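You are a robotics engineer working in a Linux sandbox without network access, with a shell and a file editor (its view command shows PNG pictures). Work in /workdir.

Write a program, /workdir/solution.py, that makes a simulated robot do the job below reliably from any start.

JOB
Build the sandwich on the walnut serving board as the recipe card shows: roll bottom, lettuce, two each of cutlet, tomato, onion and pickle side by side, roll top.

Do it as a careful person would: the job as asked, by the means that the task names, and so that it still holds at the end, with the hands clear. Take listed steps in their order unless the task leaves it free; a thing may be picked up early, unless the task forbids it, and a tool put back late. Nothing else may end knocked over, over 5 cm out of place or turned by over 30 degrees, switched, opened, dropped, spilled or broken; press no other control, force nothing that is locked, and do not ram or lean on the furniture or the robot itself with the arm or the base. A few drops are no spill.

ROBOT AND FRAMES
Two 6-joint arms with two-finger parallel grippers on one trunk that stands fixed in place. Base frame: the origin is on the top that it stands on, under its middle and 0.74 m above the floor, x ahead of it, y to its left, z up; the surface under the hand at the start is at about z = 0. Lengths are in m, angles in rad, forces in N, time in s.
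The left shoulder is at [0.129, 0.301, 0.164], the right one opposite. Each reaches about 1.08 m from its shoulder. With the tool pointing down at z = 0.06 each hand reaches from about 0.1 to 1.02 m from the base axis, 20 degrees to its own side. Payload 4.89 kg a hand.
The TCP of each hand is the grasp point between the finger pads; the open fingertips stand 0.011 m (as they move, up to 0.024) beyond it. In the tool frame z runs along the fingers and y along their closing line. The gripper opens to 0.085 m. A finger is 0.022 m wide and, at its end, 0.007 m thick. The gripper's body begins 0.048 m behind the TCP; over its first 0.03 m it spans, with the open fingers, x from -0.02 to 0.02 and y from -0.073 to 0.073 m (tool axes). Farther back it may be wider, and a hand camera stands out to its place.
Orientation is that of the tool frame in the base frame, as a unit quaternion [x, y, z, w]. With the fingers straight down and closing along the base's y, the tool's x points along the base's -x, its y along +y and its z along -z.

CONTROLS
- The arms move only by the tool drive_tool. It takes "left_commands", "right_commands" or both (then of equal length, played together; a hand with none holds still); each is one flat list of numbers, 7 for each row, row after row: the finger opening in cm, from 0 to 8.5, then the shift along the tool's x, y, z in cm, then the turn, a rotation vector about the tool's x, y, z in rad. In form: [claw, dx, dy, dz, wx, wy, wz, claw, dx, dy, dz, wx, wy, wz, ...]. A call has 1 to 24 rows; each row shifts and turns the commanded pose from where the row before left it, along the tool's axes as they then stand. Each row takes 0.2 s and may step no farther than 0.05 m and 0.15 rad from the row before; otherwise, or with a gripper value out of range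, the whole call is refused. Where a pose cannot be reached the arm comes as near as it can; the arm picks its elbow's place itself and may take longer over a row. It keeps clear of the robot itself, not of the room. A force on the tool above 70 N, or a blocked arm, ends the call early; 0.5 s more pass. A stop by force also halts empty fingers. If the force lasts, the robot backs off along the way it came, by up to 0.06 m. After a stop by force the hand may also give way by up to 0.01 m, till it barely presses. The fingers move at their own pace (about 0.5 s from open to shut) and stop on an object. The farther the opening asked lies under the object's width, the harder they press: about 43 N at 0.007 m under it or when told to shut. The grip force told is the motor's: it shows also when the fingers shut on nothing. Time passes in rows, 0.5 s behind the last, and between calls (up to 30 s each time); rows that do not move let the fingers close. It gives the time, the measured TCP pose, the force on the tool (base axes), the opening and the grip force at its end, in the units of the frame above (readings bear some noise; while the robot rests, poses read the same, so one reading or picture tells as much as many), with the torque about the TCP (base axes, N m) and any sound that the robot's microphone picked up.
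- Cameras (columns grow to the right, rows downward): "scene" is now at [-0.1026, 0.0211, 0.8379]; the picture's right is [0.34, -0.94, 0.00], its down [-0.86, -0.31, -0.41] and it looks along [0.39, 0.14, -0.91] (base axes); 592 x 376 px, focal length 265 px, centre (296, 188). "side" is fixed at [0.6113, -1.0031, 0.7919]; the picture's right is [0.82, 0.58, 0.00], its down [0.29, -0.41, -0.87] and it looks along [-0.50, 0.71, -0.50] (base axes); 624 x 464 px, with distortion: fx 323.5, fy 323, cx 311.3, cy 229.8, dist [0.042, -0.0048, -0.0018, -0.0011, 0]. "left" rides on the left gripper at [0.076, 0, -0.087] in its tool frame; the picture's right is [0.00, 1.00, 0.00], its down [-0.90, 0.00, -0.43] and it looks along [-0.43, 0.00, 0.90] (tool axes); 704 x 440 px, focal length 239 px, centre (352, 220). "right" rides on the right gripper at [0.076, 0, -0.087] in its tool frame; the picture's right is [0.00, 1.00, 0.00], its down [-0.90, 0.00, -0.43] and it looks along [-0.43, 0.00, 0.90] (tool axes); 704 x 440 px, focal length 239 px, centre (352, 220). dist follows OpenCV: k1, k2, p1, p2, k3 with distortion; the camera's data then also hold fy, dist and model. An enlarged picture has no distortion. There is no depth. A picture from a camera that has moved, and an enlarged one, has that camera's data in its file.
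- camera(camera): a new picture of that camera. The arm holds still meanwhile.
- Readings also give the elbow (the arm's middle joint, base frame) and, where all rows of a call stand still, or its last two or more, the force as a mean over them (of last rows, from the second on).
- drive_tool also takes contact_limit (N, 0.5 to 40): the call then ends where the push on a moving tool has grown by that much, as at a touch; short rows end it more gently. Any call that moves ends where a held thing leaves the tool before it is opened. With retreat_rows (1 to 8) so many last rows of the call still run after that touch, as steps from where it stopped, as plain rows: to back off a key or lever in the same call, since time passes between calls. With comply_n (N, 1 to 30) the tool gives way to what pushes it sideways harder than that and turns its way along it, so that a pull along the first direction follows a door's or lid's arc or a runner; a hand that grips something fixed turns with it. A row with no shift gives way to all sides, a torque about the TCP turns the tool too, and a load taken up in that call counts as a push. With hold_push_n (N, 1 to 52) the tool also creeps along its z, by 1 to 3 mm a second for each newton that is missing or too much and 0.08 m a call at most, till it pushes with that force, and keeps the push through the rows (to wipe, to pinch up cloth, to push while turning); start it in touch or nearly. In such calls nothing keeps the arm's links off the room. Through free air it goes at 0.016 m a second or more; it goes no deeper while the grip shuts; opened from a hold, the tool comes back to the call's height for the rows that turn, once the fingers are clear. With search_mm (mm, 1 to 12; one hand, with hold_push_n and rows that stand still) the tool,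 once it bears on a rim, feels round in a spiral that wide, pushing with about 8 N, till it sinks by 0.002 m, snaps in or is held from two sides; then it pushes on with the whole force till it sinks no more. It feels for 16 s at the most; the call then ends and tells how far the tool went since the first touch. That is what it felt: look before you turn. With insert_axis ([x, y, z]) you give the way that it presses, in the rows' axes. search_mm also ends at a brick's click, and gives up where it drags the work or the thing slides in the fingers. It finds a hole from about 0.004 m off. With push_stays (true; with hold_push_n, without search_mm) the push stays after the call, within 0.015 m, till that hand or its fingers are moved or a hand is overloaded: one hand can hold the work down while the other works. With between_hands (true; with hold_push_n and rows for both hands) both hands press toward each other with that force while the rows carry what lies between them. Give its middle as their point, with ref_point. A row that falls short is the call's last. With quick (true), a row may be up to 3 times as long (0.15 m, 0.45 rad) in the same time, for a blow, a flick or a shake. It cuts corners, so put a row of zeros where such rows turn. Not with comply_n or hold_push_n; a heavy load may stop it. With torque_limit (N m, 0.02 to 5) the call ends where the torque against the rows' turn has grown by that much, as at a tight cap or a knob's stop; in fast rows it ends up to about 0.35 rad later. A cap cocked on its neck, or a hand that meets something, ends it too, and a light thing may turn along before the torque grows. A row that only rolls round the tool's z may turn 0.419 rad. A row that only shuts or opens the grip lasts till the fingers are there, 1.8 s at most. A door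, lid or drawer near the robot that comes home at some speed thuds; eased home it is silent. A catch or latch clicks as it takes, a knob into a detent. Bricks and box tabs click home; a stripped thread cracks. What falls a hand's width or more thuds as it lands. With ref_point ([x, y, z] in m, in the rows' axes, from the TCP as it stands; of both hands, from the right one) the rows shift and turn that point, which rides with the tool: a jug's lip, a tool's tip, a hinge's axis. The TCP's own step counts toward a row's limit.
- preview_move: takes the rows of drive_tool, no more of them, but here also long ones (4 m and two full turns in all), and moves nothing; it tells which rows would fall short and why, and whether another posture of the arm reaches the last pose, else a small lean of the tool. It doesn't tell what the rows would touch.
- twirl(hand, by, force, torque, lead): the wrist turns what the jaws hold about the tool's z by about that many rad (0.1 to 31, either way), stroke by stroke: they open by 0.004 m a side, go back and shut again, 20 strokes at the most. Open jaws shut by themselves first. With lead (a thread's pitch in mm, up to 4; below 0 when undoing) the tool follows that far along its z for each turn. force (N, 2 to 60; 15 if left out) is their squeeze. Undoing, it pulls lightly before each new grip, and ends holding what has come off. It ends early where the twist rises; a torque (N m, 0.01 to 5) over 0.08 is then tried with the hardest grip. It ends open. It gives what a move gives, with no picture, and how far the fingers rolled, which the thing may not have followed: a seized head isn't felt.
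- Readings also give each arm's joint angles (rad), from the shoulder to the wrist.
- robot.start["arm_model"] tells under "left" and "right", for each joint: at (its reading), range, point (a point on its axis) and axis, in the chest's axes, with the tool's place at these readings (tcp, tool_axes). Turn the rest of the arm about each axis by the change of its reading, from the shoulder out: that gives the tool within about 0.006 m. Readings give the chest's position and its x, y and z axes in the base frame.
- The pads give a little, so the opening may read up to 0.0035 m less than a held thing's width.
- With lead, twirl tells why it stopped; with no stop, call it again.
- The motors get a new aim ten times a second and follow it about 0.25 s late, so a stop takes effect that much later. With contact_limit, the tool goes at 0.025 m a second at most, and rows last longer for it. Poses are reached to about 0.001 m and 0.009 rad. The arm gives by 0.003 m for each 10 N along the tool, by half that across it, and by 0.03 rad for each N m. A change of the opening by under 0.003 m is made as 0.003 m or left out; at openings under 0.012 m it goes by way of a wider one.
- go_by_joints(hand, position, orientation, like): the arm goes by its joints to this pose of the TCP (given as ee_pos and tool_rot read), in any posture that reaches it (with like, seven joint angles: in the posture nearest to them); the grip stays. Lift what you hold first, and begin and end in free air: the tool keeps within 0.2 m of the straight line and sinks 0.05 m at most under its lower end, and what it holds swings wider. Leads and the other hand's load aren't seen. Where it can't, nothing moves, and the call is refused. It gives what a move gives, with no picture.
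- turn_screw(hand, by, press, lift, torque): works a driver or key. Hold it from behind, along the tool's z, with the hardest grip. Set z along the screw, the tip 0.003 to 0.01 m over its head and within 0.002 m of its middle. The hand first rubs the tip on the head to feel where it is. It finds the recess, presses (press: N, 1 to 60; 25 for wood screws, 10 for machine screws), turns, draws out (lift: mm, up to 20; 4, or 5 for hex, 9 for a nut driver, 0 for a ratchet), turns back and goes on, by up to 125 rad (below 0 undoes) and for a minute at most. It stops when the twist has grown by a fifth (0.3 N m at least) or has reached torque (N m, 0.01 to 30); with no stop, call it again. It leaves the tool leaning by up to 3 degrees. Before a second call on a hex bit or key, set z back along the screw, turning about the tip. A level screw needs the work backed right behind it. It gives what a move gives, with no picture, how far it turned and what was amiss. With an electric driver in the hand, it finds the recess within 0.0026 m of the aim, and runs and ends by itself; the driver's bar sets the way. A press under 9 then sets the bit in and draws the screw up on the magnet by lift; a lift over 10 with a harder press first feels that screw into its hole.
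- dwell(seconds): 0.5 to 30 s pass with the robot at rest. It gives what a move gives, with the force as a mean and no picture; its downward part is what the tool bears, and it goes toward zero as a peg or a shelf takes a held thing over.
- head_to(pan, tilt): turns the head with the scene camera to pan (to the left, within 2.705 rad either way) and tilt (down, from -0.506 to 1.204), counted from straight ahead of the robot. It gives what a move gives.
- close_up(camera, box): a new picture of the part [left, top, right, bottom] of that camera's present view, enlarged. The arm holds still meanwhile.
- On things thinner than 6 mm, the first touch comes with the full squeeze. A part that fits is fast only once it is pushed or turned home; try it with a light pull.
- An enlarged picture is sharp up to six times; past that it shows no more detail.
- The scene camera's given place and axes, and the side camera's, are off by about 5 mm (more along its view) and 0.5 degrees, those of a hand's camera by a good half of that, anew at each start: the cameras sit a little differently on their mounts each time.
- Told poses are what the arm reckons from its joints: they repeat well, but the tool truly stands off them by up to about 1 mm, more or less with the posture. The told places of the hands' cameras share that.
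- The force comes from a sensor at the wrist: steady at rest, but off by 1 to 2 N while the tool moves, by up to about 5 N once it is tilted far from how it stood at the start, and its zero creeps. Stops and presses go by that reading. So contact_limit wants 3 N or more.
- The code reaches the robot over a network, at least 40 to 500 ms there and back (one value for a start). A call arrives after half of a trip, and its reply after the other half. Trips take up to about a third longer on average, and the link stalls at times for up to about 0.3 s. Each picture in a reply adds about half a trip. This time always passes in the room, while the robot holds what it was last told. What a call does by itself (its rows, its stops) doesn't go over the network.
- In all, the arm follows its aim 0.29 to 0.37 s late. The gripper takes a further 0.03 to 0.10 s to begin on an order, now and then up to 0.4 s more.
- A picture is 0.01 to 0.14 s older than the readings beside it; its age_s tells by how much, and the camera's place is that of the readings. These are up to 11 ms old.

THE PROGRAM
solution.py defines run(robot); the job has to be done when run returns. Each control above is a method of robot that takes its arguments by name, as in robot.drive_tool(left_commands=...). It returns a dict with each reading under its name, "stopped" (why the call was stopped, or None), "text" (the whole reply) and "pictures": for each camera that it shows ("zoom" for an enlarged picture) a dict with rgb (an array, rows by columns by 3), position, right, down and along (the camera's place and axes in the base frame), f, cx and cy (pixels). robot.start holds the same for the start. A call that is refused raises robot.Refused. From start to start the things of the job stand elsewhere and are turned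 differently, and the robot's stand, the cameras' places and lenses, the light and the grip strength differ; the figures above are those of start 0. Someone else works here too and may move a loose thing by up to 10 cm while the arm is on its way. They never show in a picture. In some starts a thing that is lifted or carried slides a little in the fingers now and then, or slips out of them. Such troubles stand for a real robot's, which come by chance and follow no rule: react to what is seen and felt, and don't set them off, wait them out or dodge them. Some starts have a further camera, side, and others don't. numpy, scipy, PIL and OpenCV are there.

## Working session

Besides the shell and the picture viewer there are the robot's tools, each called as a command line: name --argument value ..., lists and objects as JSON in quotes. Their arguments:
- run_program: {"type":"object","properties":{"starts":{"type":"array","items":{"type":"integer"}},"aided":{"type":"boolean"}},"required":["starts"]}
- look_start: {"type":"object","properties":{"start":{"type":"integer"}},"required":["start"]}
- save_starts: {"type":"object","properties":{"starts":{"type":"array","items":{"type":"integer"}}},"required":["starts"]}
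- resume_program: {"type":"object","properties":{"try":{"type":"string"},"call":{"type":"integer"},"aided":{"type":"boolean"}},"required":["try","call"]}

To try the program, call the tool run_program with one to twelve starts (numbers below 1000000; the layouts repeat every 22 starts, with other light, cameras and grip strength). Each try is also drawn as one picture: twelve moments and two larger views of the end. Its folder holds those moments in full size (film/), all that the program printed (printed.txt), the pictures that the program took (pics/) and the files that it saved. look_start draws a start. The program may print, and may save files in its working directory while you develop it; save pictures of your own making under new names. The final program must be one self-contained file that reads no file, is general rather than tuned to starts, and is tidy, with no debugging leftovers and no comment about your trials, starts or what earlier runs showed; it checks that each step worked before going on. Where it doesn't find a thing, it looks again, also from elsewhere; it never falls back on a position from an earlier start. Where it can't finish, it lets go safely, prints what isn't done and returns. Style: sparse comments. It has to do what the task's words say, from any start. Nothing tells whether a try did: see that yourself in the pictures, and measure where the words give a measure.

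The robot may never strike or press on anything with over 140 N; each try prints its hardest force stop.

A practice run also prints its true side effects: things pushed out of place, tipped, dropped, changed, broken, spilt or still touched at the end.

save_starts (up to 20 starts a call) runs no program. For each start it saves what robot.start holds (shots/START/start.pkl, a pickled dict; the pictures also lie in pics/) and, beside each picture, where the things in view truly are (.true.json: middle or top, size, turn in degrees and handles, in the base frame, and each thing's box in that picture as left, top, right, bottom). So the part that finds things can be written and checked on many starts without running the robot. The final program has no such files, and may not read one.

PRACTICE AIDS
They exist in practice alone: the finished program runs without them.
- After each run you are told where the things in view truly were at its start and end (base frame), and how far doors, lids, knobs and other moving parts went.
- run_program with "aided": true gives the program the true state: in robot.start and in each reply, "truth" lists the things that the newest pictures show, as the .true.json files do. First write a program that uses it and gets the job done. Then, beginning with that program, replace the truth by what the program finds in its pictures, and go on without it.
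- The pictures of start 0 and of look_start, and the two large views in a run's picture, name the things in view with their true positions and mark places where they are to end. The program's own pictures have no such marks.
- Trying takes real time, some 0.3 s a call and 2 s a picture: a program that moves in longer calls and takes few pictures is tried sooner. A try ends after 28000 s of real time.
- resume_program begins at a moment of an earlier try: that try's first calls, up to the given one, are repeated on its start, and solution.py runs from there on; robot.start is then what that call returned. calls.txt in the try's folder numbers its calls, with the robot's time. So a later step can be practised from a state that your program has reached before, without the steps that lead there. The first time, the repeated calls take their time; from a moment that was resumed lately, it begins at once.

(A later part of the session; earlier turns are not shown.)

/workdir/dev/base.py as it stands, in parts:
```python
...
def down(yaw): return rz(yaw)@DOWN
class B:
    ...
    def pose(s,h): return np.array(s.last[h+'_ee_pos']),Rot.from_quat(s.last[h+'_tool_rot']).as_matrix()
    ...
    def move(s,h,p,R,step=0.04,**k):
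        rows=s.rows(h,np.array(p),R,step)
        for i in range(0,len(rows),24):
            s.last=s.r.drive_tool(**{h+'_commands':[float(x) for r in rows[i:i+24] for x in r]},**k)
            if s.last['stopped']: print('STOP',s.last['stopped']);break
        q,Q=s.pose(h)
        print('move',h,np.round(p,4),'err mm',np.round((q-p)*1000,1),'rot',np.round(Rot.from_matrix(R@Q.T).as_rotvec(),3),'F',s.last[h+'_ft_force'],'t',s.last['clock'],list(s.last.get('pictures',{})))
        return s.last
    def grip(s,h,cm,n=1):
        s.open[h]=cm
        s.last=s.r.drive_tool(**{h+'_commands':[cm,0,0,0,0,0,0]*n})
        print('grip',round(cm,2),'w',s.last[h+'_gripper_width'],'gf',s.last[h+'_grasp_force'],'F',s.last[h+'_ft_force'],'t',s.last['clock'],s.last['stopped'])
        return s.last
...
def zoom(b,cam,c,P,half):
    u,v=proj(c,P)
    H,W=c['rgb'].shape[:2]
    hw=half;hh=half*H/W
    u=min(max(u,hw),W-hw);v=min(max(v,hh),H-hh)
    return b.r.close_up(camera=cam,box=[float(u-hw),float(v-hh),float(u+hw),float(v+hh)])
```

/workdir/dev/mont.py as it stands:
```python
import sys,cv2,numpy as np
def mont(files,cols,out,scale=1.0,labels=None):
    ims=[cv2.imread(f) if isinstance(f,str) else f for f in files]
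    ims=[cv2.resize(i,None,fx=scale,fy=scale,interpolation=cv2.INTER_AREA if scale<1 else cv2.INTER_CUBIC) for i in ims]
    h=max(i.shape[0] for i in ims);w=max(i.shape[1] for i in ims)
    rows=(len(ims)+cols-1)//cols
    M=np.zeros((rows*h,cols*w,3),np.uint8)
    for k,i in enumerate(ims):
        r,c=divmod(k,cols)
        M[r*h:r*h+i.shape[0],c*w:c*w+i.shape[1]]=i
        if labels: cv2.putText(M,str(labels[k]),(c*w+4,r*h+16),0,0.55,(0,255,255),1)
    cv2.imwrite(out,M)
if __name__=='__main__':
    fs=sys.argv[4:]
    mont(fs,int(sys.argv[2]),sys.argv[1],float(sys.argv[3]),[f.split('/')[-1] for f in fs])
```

View /workdir/dev/m1.png

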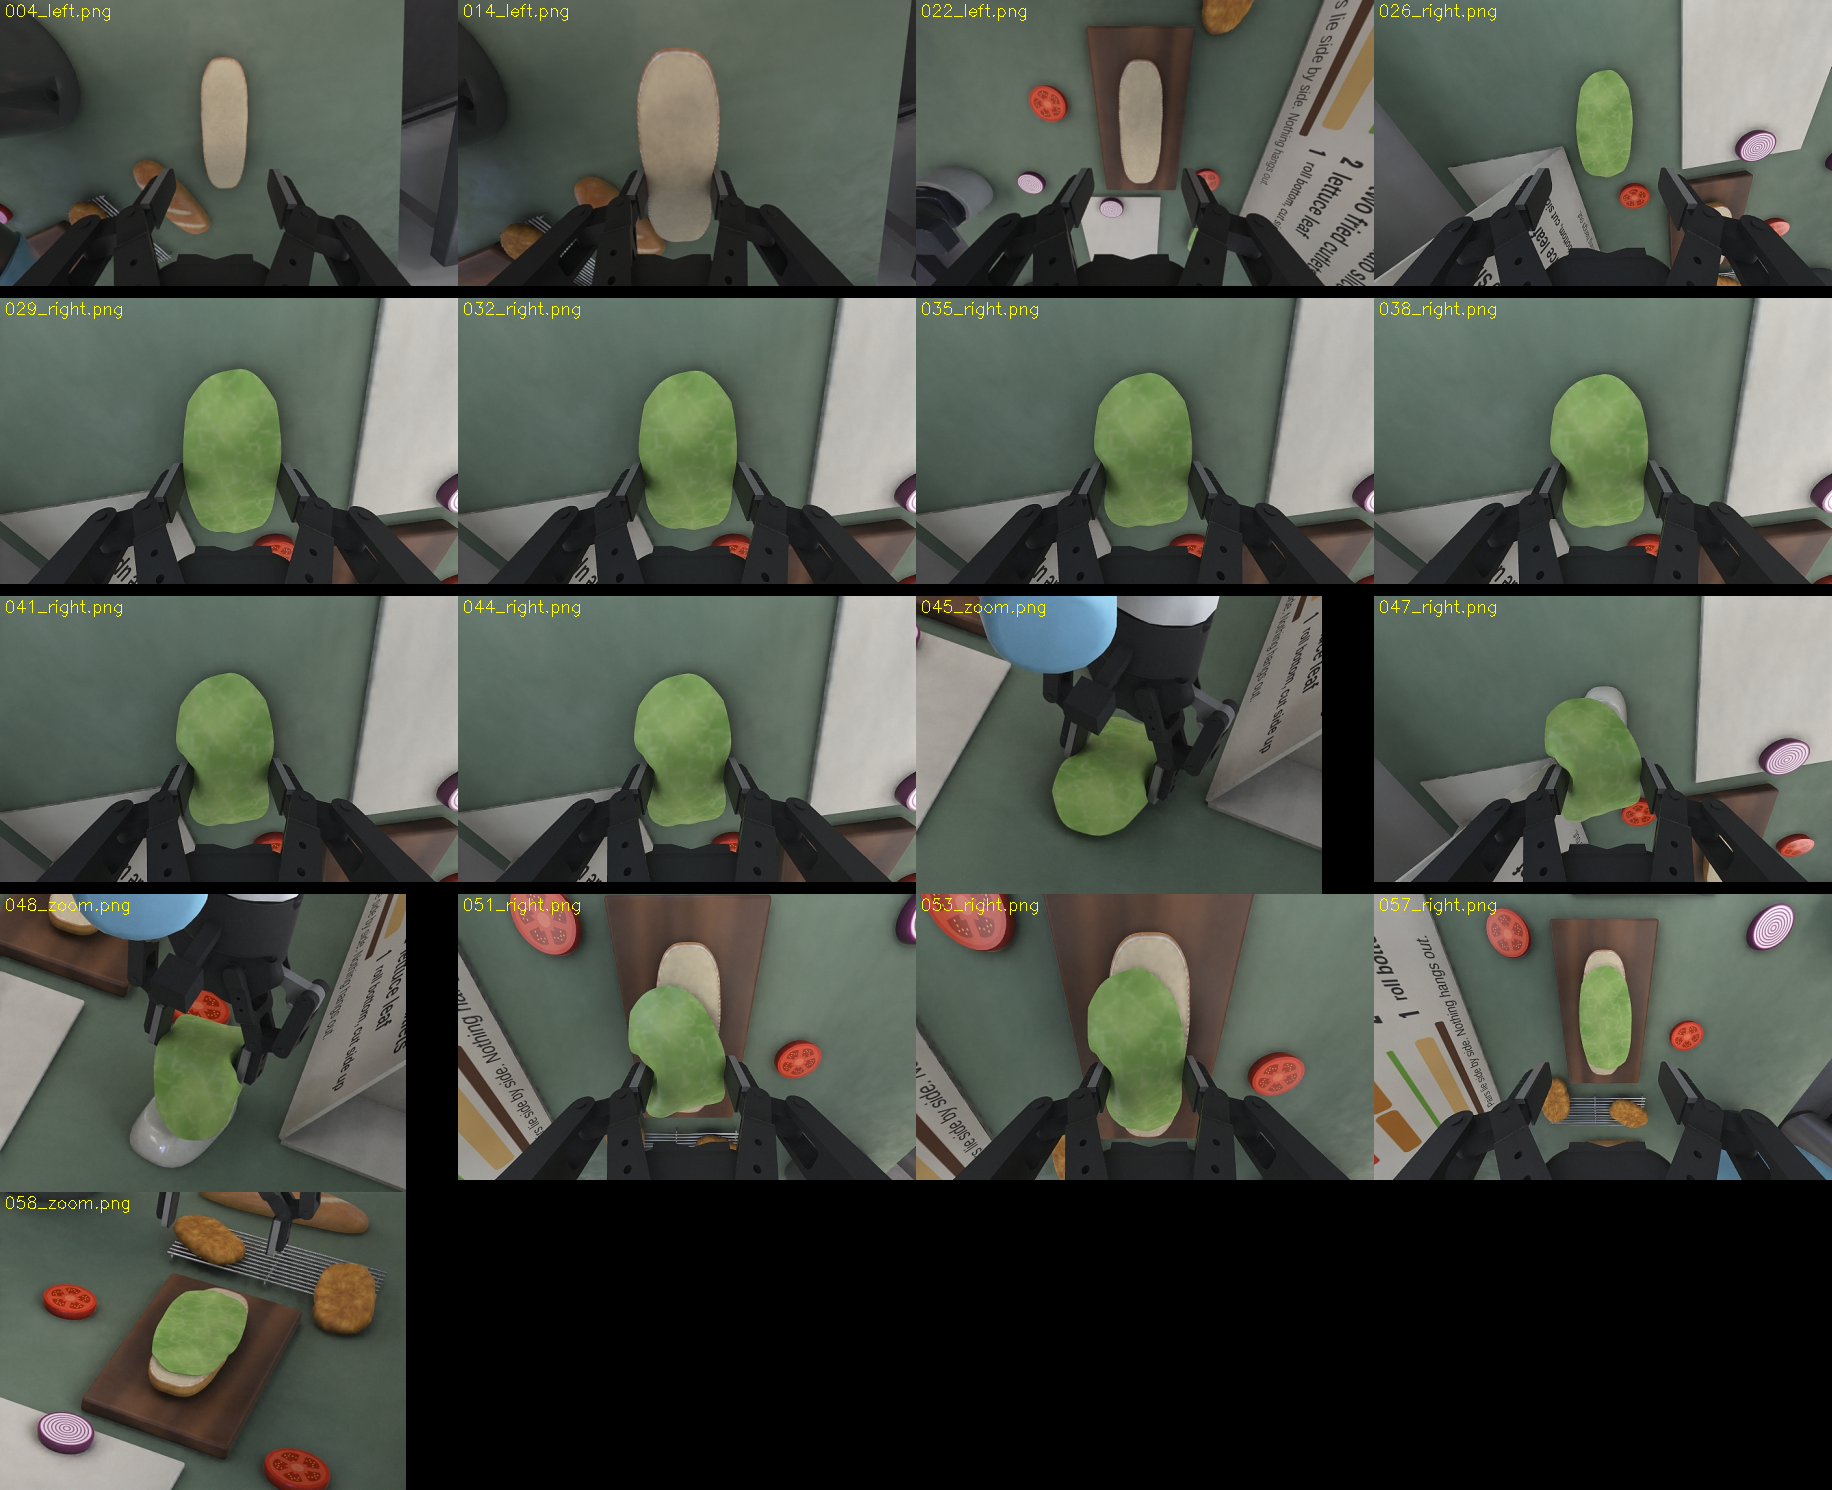

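```bash
cd /workdir; ls . dev runs; cat runs/006_start0/calls.txt | head -12 | cut -c1-200
```

```text
.:
dev
pics
runs
shots
solution.py
start0

dev:
base.py
e1.py
e2.py
e3.py
lay.py
m1.png
m2.png
mont.py
sum.py

runs:
003_start0
004_start0
005_start0
006_start0
1 2.5 s drive_tool
2 5.6 s drive_tool
3 6.0 s camera
4 8.3 s drive_tool
5 9.7 s drive_tool
6 11.7 s drive_tool
7 13.7 s drive_tool
8 15.1 s drive_tool
9 16.6 s drive_tool
10 18.2 s drive_tool
11 18.6 s camera
12 22.3 s drive_tool
```

```bash
cd /workdir; cat > dev/e4.py <<'E'
def ext(w): return 0.0105+np.sqrt(.05715**2-(.0376-(.085-w)/2)**2)-.043
def T(b,name): return [t for t in b.last['truth'] if t['name']==name]
def run(robot):
    b=B(robot); views=[]
    def snap(h,c=None,half=100):
        r=robot.camera(camera=h); b.last['truth']=r['truth']
        views.append(dict(h=h,pic=r['pictures'][h],truth=r['truth'],pose=b.pose(h),w=b.last[h+'_gripper_width']))
        if c is not None:
            r=zoom(b,h,r['pictures'][h],c,half); views.append(dict(h=h,pic=r['pictures']['zoom'],truth=r['truth'],pose=b.pose(h),zoom=1))
    def near(name,c): return min(T(b,name),key=lambda t:np.linalg.norm(np.array(t['centre'][:2])-c[:2]))
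    b.move('right',[0.45,-0.3,0.35],down(0)); b.move('left',[0.45,0.45,0.35],down(0))
    for h,name,c,W in (('left','fried cutlet',[.395,.255],5.4),('left','roll top',[.38,.39],5.8),('right','tomato slice',[.2,-.15],5.2),('right','red onion slice',[.41,-.37],4.8),('right','pickle chip',[.3,-.19],3.6)):
        b.open[h]=W+1.6
        b.move(h,[max(c[0],.3),c[1],0.16],down(0)); snap(h)
        t=near(name,np.array(c)); c=np.array(t['centre']); print('=====',t)
        yaw=0
        if name=='fried cutlet': yaw=np.radians(t['yaw']+90)
        if name=='roll top': yaw=np.radians((t['yaw']+90)%180-90)
        if h=='left':
            s=1
            R=down(-np.pi/2+yaw); R=R@Rot.from_rotvec([0,-0.7,0]).as_matrix()
            if R[1,2]>0: R=down(-np.pi/2+yaw)@Rot.from_rotvec([0,0.7,0]).as_matrix()
            b.move(h,c+[0,0.12,0.12],down(-np.pi/2+yaw))
            b.move(h,c+[0,0.10,0.06],R); snap(h,c,130)
            b.move(h,c+[0,0.10,0.12],down(-np.pi/2+yaw))
        b.move(h,[c[0],c[1],0.07],down(yaw)); snap(h,c,150 if name=='roll top' else 90)
        t=near(name,c); c=np.array(t['centre'])
        b.move(h,[c[0],c[1],0.07],down(yaw))
        z=t['foot_top_z'][0]+ext(W/100-0.008)+0.002
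        b.move(h,[c[0],c[1],z],down(yaw),step=0.02)
        for d in np.arange(0,2.8,0.31):
            r=b.grip(h,W-d)
            if r[h+'_grasp_force']>9: break
        snap(h)
        b.grip(h,W+1.5)
        b.move(h,[c[0],c[1],0.1],down(yaw)); snap(h)
        b.move(h,[c[0],c[1],0.16],down(yaw))
        if name=='roll top': b.move(h,[0.4,0.5,0.3],down(0))
    pickle.dump(views,open('views.pkl','wb'))
E
cat dev/base.py dev/e4.py > solution.py
```

```text
(no output)
```

run_program --starts '[8]' --aided true

```text
start 8: the program ran to its end; ended at 124 s after 105 calls; force stops 0; side effects: hero tomato0 broken; hero pickle1 broken; picture: runs/007_start8/film.png
truly, at the start (base frame, m): roll bottom middle [0.305, 0.554, 0.01], turned 112.0 degrees; lettuce leaf middle [0.46, -0.114, 0.019], its own corners [[0.436, -0.054, 0.017], [0.429, -0.169, 0.018], [0.483, -0.173, 0.018], [0.492, -0.057, 0.017]], 100% lying open; fried cutlet middle [0.285, 0.255, 0.021], turned -96.0 degrees; fried cutlet middle [0.395, 0.255, 0.021], turned -87.0 degrees; tomato slice middle [0.202, -0.154, 0.011], turned -119.0 degrees; tomato slice middle [0.462, 0.128, 0.005], turned 98.0 degrees; red onion slice middle [0.299, -0.415, 0.005], turned 50.0 degrees; red onion slice middle [0.408, -0.372, 0.005], turned -123.0 degrees; pickle chip middle [0.206, -0.059, 0.005], turned -48.0 degrees; pickle chip middle [0.306, -0.19, 0.011], turned 36.0 degrees; roll top middle [0.383, 0.385, 0.013], turned -178.0 degrees; walnut serving board middle [0.334, 0.07, 0.008], turned -91.0 degrees; recipe card middle [0.647, 0.117, 0.133], turned -95.0 degrees; small draining rack middle [0.34, 0.255, 0.007], turned -90.0 degrees
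truly, at the end (base frame, m): roll bottom middle [0.305, 0.554, 0.01], turned 112.0 degrees; lettuce leaf middle [0.46, -0.114, 0.019], its own corners [[0.436, -0.054, 0.017], [0.429, -0.169, 0.018], [0.483, -0.173, 0.018], [0.492, -0.057, 0.017]], 100% lying open; fried cutlet middle [0.285, 0.255, 0.021], turned -96.0 degrees; fried cutlet middle [0.394, 0.255, 0.021], turned -87.0 degrees; tomato slice middle [0.203, -0.154, 0.011], turned -118.0 degrees; tomato slice middle [0.462, 0.128, 0.005], turned 98.0 degrees; red onion slice middle [0.299, -0.415, 0.005], turned 50.0 degrees; red onion slice middle [0.408, -0.373, 0.005], turned -123.0 degrees; pickle chip middle [0.206, -0.059, 0.005], turned -48.0 degrees; pickle chip middle [0.306, -0.191, 0.011], turned 36.0 degrees; roll top middle [0.383, 0.385, 0.012]; walnut serving board middle [0.334, 0.07, 0.008], turned -91.0 degrees; white prep mat middle [0.246, -0.241, 0.003], turned -73.0 degrees; upturned relish dish middle [0.46, -0.114, 0.01], turned -94.0 degrees; small draining rack middle [0.34, 0.255, 0.007], turned -90.0 degrees
0.004 -0.002  0.002] F [0.0, 0.2, 0.0] t 85.9 []
move right [ 0.202 -0.154  0.16 ] err mm [0.6 0.5 0. ] rot [0.004 0.004 0.   ] F [-0.1, 0.4, 0.0] t 87.5 []
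move right [ 0.41 -0.37  0.16] err mm [-0.1 -1.1  0.2] rot [-0.006 -0.004  0.   ] F [0.0, 0.6, 0.2] t 89.9 []
===== {'name': 'red onion slice', 'centre': [0.408, -0.372, 0.005], 'size': [0.048, 0.048, 0.009], 'yaw': -123.0, 'tilt': 0, 'foot_top_z': [0.0, 0.009]}
move right [ 0.408 -0.372  0.07 ] err mm [-0.6  0.5 -0.3] rot [0.006 0.002 0.   ] F [-0.2, -0.4, 0.6] t 91.8 []
move right [ 0.408 -0.372  0.07 ] err mm [ 0.6 -0.3  0.1] rot [-0.002  0.002  0.   ] F [0.0, 0.2, -0.4] t 93.5 []
move right [ 0.408  -0.372   0.0246] err mm [-0.6  0.  -0. ] rot [-0.002  0.     0.   ] F [0.0, 0.2, 0.4] t 94.9 []
grip 4.8 w 0.048 gf 0.0 F [-0.2, 0.0, 0.1] t 96.2 None
grip 4.49 w 0.0463 gf 2.2 F [-0.2, 0.2, 1.1] t 97.9 None
grip 4.18 w 0.0451 gf 6.0 F [0.1, 0.1, 0.9] t 99.1 None
grip 3.87 w 0.0439 gf 10.8 F [0.0, 0.3, 0.9] t 100.2 None
grip 6.3 w 0.0631 gf 0.1 F [-0.2, 0.6, 0.4] t 102.0 None
move right [ 0.408 -0.372  0.1  ] err mm [0.8 0.4 0.4] rot [0.008 0.004 0.002] F [0.8, 1.0, 0.1] t 103.2 []
move right [ 0.408 -0.372  0.16 ] err mm [-0.1  0.1 -0.5] rot [-0.004 -0.002  0.002] F [0.1, 0.5, -0.8] t 104.8 []
move right [ 0.3  -0.19  0.16] err mm [-0.7 -0.9 -0.3] rot [ 0.002  0.    -0.006] F [-0.1, 0.2, 0.0] t 107.1 []
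===== {'name': 'pickle chip', 'centre': [0.306, -0.19, 0.011], 'size': [0.036, 0.036, 0.009], 'yaw': 36.0, 'tilt': 0, 'foot_top_z': [0.006, 0.015]}
move right [ 0.306 -0.19   0.07 ] err mm [0.1 0.1 0.4] rot [-0.002 -0.006  0.002] F [0.5, 0.6, 0.5] t 108.9 []
move right [ 0.306 -0.19   0.07 ] err mm [0.  0.  0.3] rot [-0.004 -0.004  0.002] F [0.0, 0.6, 0.8] t 110.6 []
move right [ 0.306  -0.19    0.0319] err mm [ 0.   0.3 -0.6] rot [0.006 0.006 0.002] F [0.5, -0.3, 0.8] t 111.8 []
grip 3.6 w 0.036 gf 0.1 F [0.8, -0.8, 0.7] t 113.3 None
grip 3.29 w 0.0336 gf 1.4 F [0.5, -1.0, 1.1] t 114.3 None
grip 2.98 w 0.0312 gf 2.7 F [0.5, -0.5, 1.4] t 115.6 None
grip 2.67 w 0.0293 gf 4.9 F [0.6, -0.5, 0.8] t 116.8 None
grip 2.36 w 0.0281 gf 8.0 F [0.6, -0.5, 0.8] t 117.9 None
grip 2.05 w 0.0252 gf 10.1 F [0.4, -0.4, 0.8] t 119.1 None
grip 5.1 w 0.0511 gf 0.0 F [0.4, -0.7, 0.6] t 120.7 None
move right [ 0.306 -0.19   0.1  ] err mm [ 0.1 -1.1 -0.2] rot [-0.004  0.006  0.004] F [0.0, -0.1, -0.3] t 122.0 []
move right [ 0.306 -0.19   0.16 ] err mm [ 0.4  0.3 -0.2] rot [-0.002 -0.004  0.004] F [0.4, 0.0, -0.4] t 123.6 []
```

```bash
cd /workdir; D=$(ls -d runs/* | tail -1); ls $D; grep -av ^move $D/printed.txt | cut -c1-120; cd $D/pics;  python3 ../../../dev/mont.py ../../../dev/m1.png 3 0.8 $(ls *zoom.png)
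```

```text
calls.txt
film
film.png
pics
printed.txt
solution.py
views.pkl
===== {'name': 'fried cutlet', 'centre': [0.395, 0.255, 0.021], 'size': [0.054, 0.085, 0.016], 'yaw': -87.0, 'tilt': 0, 
grip 5.4 w 0.0545 gf 0.2 F [0.1, 0.2, -0.1] t 21.8 None
grip 5.09 w 0.0528 gf 2.6 F [0.1, 0.0, 1.1] t 23.5 None
grip 4.78 w 0.0511 gf 7.3 F [-0.7, -0.1, 0.7] t 24.7 None
grip 4.47 w 0.0504 gf 11.6 F [-0.4, 0.2, 1.5] t 26.0 None
grip 6.9 w 0.0696 gf 0.0 F [-0.1, 0.3, 0.1] t 27.6 None
===== {'name': 'roll top', 'centre': [0.383, 0.385, 0.013], 'size': [0.18, 0.058, 0.026], 'yaw': -178.0, 'tilt': 0, 'foo
grip 5.8 w 0.0583 gf 0.0 F [0.2, 0.0, 0.3] t 47.7 None
grip 5.49 w 0.0557 gf 1.1 F [0.2, 0.1, 0.3] t 48.7 None
grip 5.18 w 0.0521 gf 0.8 F [0.2, 0.3, 0.6] t 49.9 None
grip 4.87 w 0.0497 gf 1.3 F [0.3, 0.4, 0.8] t 51.2 None
grip 4.56 w 0.0463 gf 1.9 F [0.3, 0.2, 1.3] t 52.5 None
grip 4.25 w 0.0437 gf 3.2 F [0.1, 0.0, 1.3] t 53.7 None
grip 3.94 w 0.0413 gf 4.0 F [0.4, 0.0, 1.3] t 55.0 None
grip 3.63 w 0.0384 gf 5.1 F [-0.4, 0.0, 2.8] t 56.2 None
grip 3.32 w 0.0355 gf 5.5 F [0.5, 1.5, 4.0] t 57.4 None
grip 3.01 w 0.0324 gf 6.7 F [0.6, 1.6, 3.8] t 58.7 None
grip 7.3 w 0.0727 gf 0.0 F [0.1, 0.3, 0.1] t 60.5 None
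===== {'name': 'tomato slice', 'centre': [0.202, -0.154, 0.011], 'size': [0.052, 0.052, 0.009], 'yaw': -119.0, 'tilt': 0
grip 5.2 w 0.0521 gf 0.0 F [0.6, -0.1, -0.3] t 73.8 None
grip 4.89 w 0.0497 gf 0.6 F [0.4, 0.0, 0.3] t 75.5 None
grip 4.58 w 0.0463 gf 2.0 F [0.4, 0.0, 1.0] t 76.8 None
grip 4.27 w 0.0439 gf 3.7 F [-0.2, -0.7, 2.7] t 78.0 None
grip 3.96 w 0.0425 gf 4.7 F [-0.4, -0.9, 3.2] t 79.2 None
grip 3.65 w 0.0396 gf 7.7 F [-0.2, -1.1, 3.7] t 80.3 None
grip 3.34 w 0.0372 gf 8.7 F [-0.5, -0.6, 3.9] t 81.3 None
grip 3.03 w 0.0348 gf 9.7 F [-0.1, -2.0, 6.4] t 82.6 None
grip 6.7 w 0.0672 gf 0.2 F [0.7, -0.8, 0.1] t 84.6 None
===== {'name': 'red onion slice', 'centre': [0.408, -0.372, 0.005], 'size': [0.048, 0.048, 0.009], 'yaw': -123.0, 'tilt'
grip 4.8 w 0.048 gf 0.0 F [-0.2, 0.0, 0.1] t 96.2 None
grip 4.49 w 0.0463 gf 2.2 F [-0.2, 0.2, 1.1] t 97.9 None
grip 4.18 w 0.0451 gf 6.0 F [0.1, 0.1, 0.9] t 99.1 None
grip 3.87 w 0.0439 gf 10.8 F [0.0, 0.3, 0.9] t 100.2 None
grip 6.3 w 0.0631 gf 0.1 F [-0.2, 0.6, 0.4] t 102.0 None
===== {'name': 'pickle chip', 'centre': [0.306, -0.19, 0.011], 'size': [0.036, 0.036, 0.009], 'yaw': 36.0, 'tilt': 0, 'f
grip 3.6 w 0.036 gf 0.1 F [0.8, -0.8, 0.7] t 113.3 None
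grip 3.29 w 0.0336 gf 1.4 F [0.5, -1.0, 1.1] t 114.3 None
grip 2.98 w 0.0312 gf 2.7 F [0.5, -0.5, 1.4] t 115.6 None
grip 2.67 w 0.0293 gf 4.9 F [0.6, -0.5, 0.8] t 116.8 None
grip 2.36 w 0.0281 gf 8.0 F [0.6, -0.5, 0.8] t 117.9 None
grip 2.05 w 0.0252 gf 10.1 F [0.4, -0.4, 0.8] t 119.1 None
grip 5.1 w 0.0511 gf 0.0 F [0.4, -0.7, 0.6] t 120.7 None
```

View /workdir/dev/m1.png

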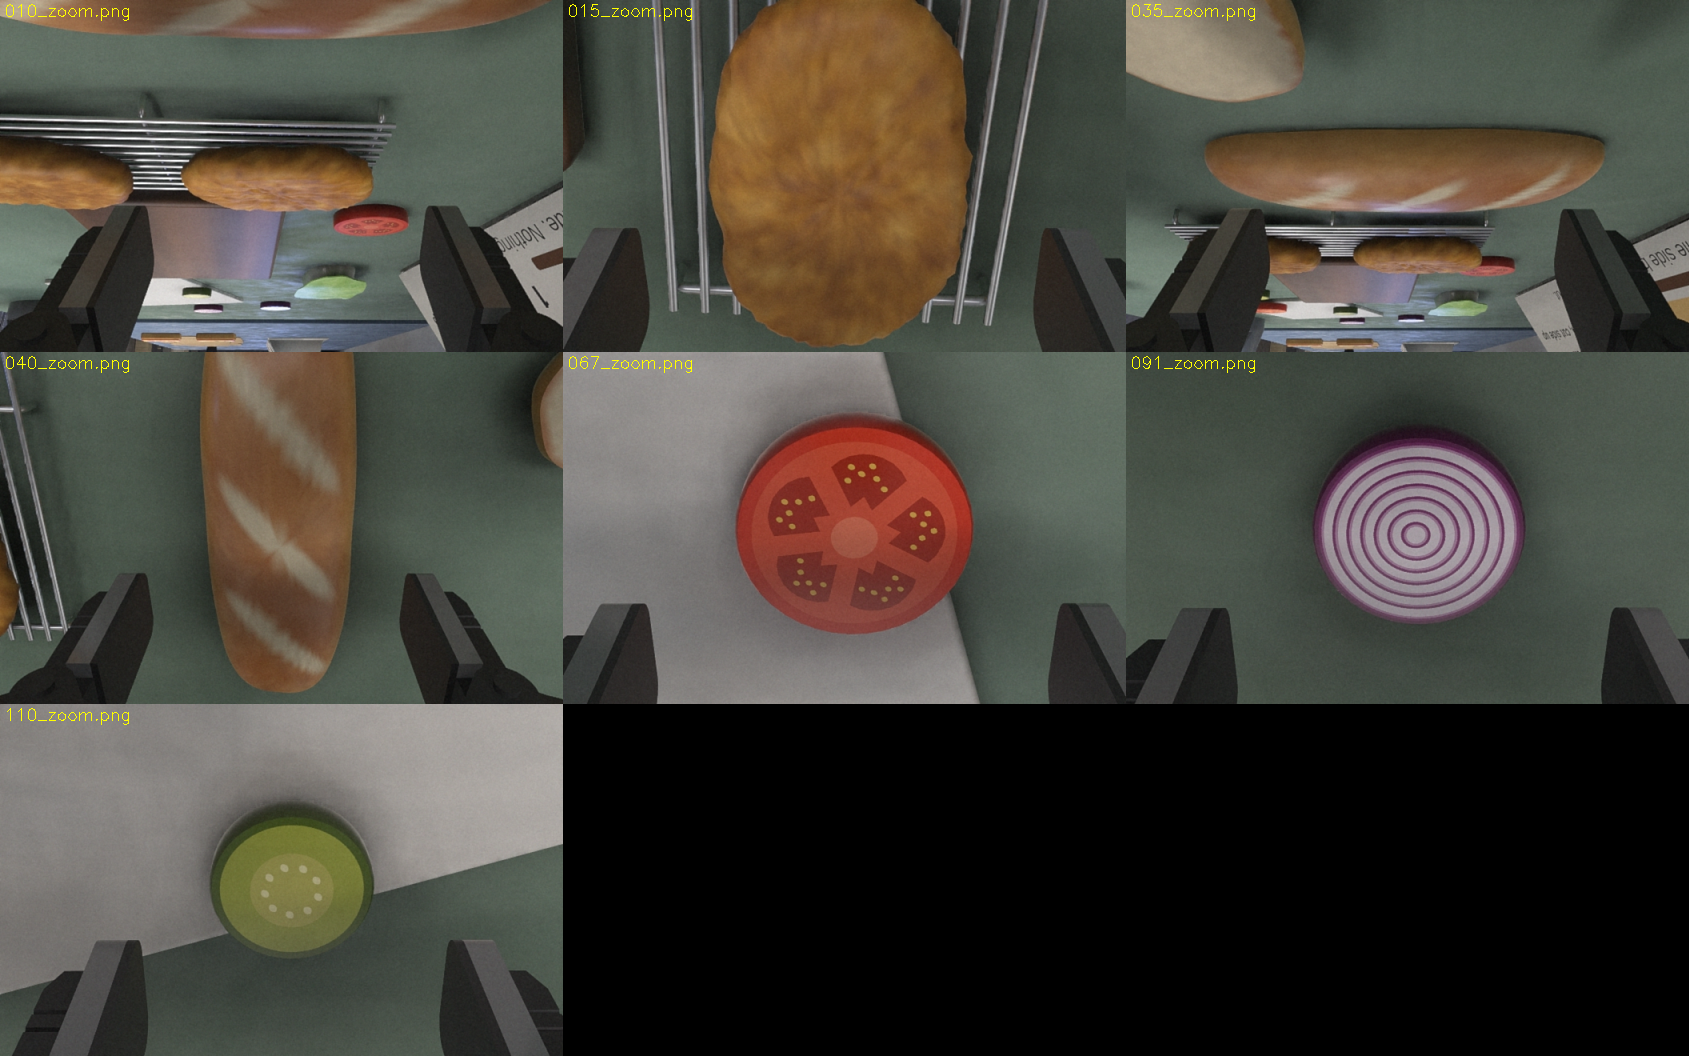

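```bash
cd /workdir; mkdir -p src; cat > src/a_head.py <<'E'
"""Builds the cutlet sandwich of the recipe card on the walnut serving board."""
from dataclasses import dataclass, replace

import cv2
import numpy as np
from scipy import ndimage
from scipy.optimize import least_squares
from scipy.spatial import ConvexHull
from scipy.spatial.transform import Rotation

UP = np.array([0.0, 0.0, 1.0])
DOWN = np.diag([-1.0, 1.0, -1.0])
FULL_OPENING = 0.085
FINGER_HALF_WIDTH = 0.011
FINGER_THICKNESS = 0.007
WRIST_OFFSET = 0.134
WRIST_TO_TCP = 0.242


class Trouble(Exception):
    """A step did not work out."""


def turn(vector):
    return Rotation.from_rotvec(vector).as_matrix()


def turn_of(matrix):
    return Rotation.from_matrix(matrix).as_rotvec()


def yawed(angle):
    return turn(UP * angle)


def wrap(angle, period=2 * np.pi):
    return (angle + period / 2) % period - period / 2


def lean_of(normal):
    """The shortest turn that takes the vertical to this direction."""
    axis = np.cross(UP, normal)
    size = np.linalg.norm(axis)
    return axis * (np.arctan2(size, normal[2]) / size if size > 1e-9 else 0.0)


def fingertip(opening):
    """How far the fingertips stand beyond the TCP."""
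    return np.sqrt(0.05715 ** 2 - (0.0376 - (FULL_OPENING - opening) / 2) ** 2) - 0.0325


@dataclass(frozen=True, eq=False)
class Pose:
    p: np.ndarray
    R: np.ndarray

    def __matmul__(self, other):
        return Pose(self.p + self.R @ other.p, self.R @ other.R)

    def inverse(self):
        return Pose(-self.R.T @ self.p, self.R.T)

    def apply(self, points):
        return np.asarray(points) @ self.R.T + self.p

    def shifted(self, by):
        return Pose(self.p + by, self.R)

    def at_height(self, z):
        return Pose(np.array([self.p[0], self.p[1], z]), self.R)

    @property
    def yaw(self):
        return np.arctan2(self.R[1, 0], self.R[0, 0])

    @property
    def tilt(self):
        return np.arccos(min(1.0, abs(self.R[2, 2])))


def level(x, y, z, yaw=0.0):
    return Pose(np.array([x, y, z], float), yawed(yaw))


def hand_down(x, y, z, yaw=0.0):
    return Pose(np.array([x, y, z], float), yawed(yaw) @ DOWN)


E
cat > src/d_arm.py <<'E'
class Arm:
    """Moves one arm through lists of TCP poses."""

    def __init__(self, robot, side):
        self.robot, self.side = robot, side
        self.sign = 1 if side == "left" else -1
        self.base = np.array(robot.start["arm_model"][side]["point"][0][:2])
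        self.opening = FULL_OPENING
        self.mount = np.zeros(6)
        self.read(robot.start)

    def read(self, reply):
        side = self.side
        self.pose = Pose(np.array(reply[side + "_ee_pos"]), Rotation.from_quat(reply[side + "_tool_rot"]).as_matrix())
        self.width = reply[side + "_gripper_width"]
        self.grip_force = reply[side + "_grasp_force"]

    def heading(self, pose):
        """Where the arm points when its hand has this pose."""
        dx, dy = (pose.p - WRIST_TO_TCP * pose.R[:, 2])[:2] - self.base
        return np.arctan2(dy, dx) + self.sign * np.arcsin(min(1.0, WRIST_OFFSET / np.hypot(dx, dy)))

    def wrist(self, pose):
        """The hand's lean, and its turn counted from the arm's heading."""
        lean = lean_of(-pose.R[:, 2])
        upright = Pose(pose.p, turn(-lean) @ pose.R @ DOWN)
        return lean, wrap(upright.yaw - self.heading(pose))

    def sweep(self, start, end, height):
        """Poses from start to end that go round the arm's base and keep the wrist within its range."""
        (lean0, twist0), (lean1, twist1) = self.wrist(start), self.wrist(end)
        keep_out = min(0.33, *(np.linalg.norm(pose.p[:2] - self.base) for pose in (start, end)))
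        count = int(np.clip(max(np.linalg.norm(end.p - start.p) / 0.05, abs(twist1 - twist0) / 0.5), 2, 7))
        poses = []
        for s in np.linspace(0, 1, count + 1):
            out = ((1 - s) * start.p + s * end.p)[:2] - self.base
            xy = self.base + out * max(1.0, keep_out / np.linalg.norm(out))
            lean = turn((1 - s) * lean0 + s * lean1)
            pose = Pose(np.array([*xy, height(xy, s)]), lean @ DOWN)
            poses.append(Pose(pose.p, lean @ yawed(self.heading(pose) + (1 - s) * twist0 + s * twist1) @ DOWN))
        return poses + [end]

    def commands(self, poses):
        rows, last = [], self.pose
        for pose in poses:
            step = last.inverse() @ pose
            rows += [self.opening * 100, *(step.p * 100), *turn_of(step.R)]
            last = pose
        return {self.side + "_commands": [float(value) for value in rows]}

    def reaches(self, poses):
        try:
            reply = self.robot.preview_move(**self.commands(poses))
        except self.robot.Refused:
            return False
        return "fall short" not in reply["text"]

    def follow(self, poses, speed=0.22, **options):
        """Drives through the poses, easing in and out. Returns why it stopped early, or None."""
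        poses = [self.pose] + list(poses)
        steps = [a.inverse() @ b for a, b in zip(poses, poses[1:])]
        costs = [max(np.linalg.norm(s.p) / (0.2 * speed), np.linalg.norm(turn_of(s.R)) / 0.14, 1e-6) for s in steps]
        marks = np.concatenate([[0], np.cumsum(costs)])
        count = int(np.ceil(marks[-1])) + (marks[-1] > 2)
        pace = np.ones(count)
        pace[[0, -1]] = 0.5
        rows = []
        for mark in np.cumsum(pace) / pace.sum() * marks[-1]:
            i = min(np.searchsorted(marks, mark), len(steps)) - 1
            s = (mark - marks[i]) / costs[i]
            rows.append(poses[i] @ Pose(steps[i].p * s, turn(turn_of(steps[i].R) * s)))
        while rows:
            size = int(np.ceil(len(rows) / np.ceil(len(rows) / 24)))
            reply = self.robot.drive_tool(**self.commands(rows[:size]), **options)
            self.read(reply)
            if reply["stopped"]:
                return reply["stopped"]
            if np.linalg.norm(self.pose.p - rows[size - 1].p) > 0.005:
                return "the arm fell short"
            rows = rows[size:]
        return None

    def set_opening(self, opening):
        self.opening = min(opening, FULL_OPENING)
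        self.read(self.robot.drive_tool(**self.commands([self.pose])))


E
cat > dev/e5.py <<'E'
import pickle
def run(robot):
    L,R=Arm(robot,'left'),Arm(robot,'right'); log=[]
    def go(a,pose,z=None):
        z0=a.pose.p[2]; z1=pose.p[2]
        path=a.sweep(a.pose,pose,lambda xy,s: z if z else (1-s)*z0+s*z1)
        if not a.reaches(path): print('unreachable',a.side,pose.p.round(3)); return False
        r=a.follow(path)
        if r: print(a.side,pose.p,r)
        return True
    def snap(a,tag):
        r=robot.camera(camera=a.side); log.append(dict(tag=tag,side=a.side,pose=(a.pose.p,a.pose.R),w=a.width,truth=r['truth'])); return r['truth']
    seen={}
    for a in (L,R):
        a.follow([a.pose.at_height(0.40)])
        go(a,hand_down(0.40,0.62*a.sign,0.35))
    for a in (L,R):
        go(a,hand_down(0.27,0.33*a.sign,0.45),0.42)
        for t in snap(a,'survey'): seen[t['name'],tuple(t['centre'])]=t
        go(a,hand_down(0.40,0.62*a.sign,0.35))
    for a,names in ((L,['roll bottom','roll top','fried cutlet','walnut serving board']),(R,['lettuce leaf','tomato slice','red onion slice','pickle chip'])):
        for n in names:
            c=[t for t in seen.values() if t['name']==n]
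            c.sort(key=lambda t:-t.get('tilt',0))
            for t in c[:2 if n=='fried cutlet' else 1]:
                xy=np.array(t['centre'][:2]); d=xy-a.base; yaw=np.arctan2(d[1],d[0]); r=np.linalg.norm(d)
                fwd=max(0.04,0.27-r); z=0.14 if 'board' not in n else 0.2
                for side in (-0.045,0.045):
                    p=np.array([*xy,z])+yawed(yaw)@[fwd,side,0]
                    if go(a,hand_down(*p,yaw),0.16 if side<0 else None): snap(a,n)
        go(a,hand_down(0.40,0.62*a.sign,0.35))
    pickle.dump(log,open('log.pkl','wb'))
E
cat src/a_head.py src/d_arm.py dev/e5.py > solution.py
```

```text
(no output)
```

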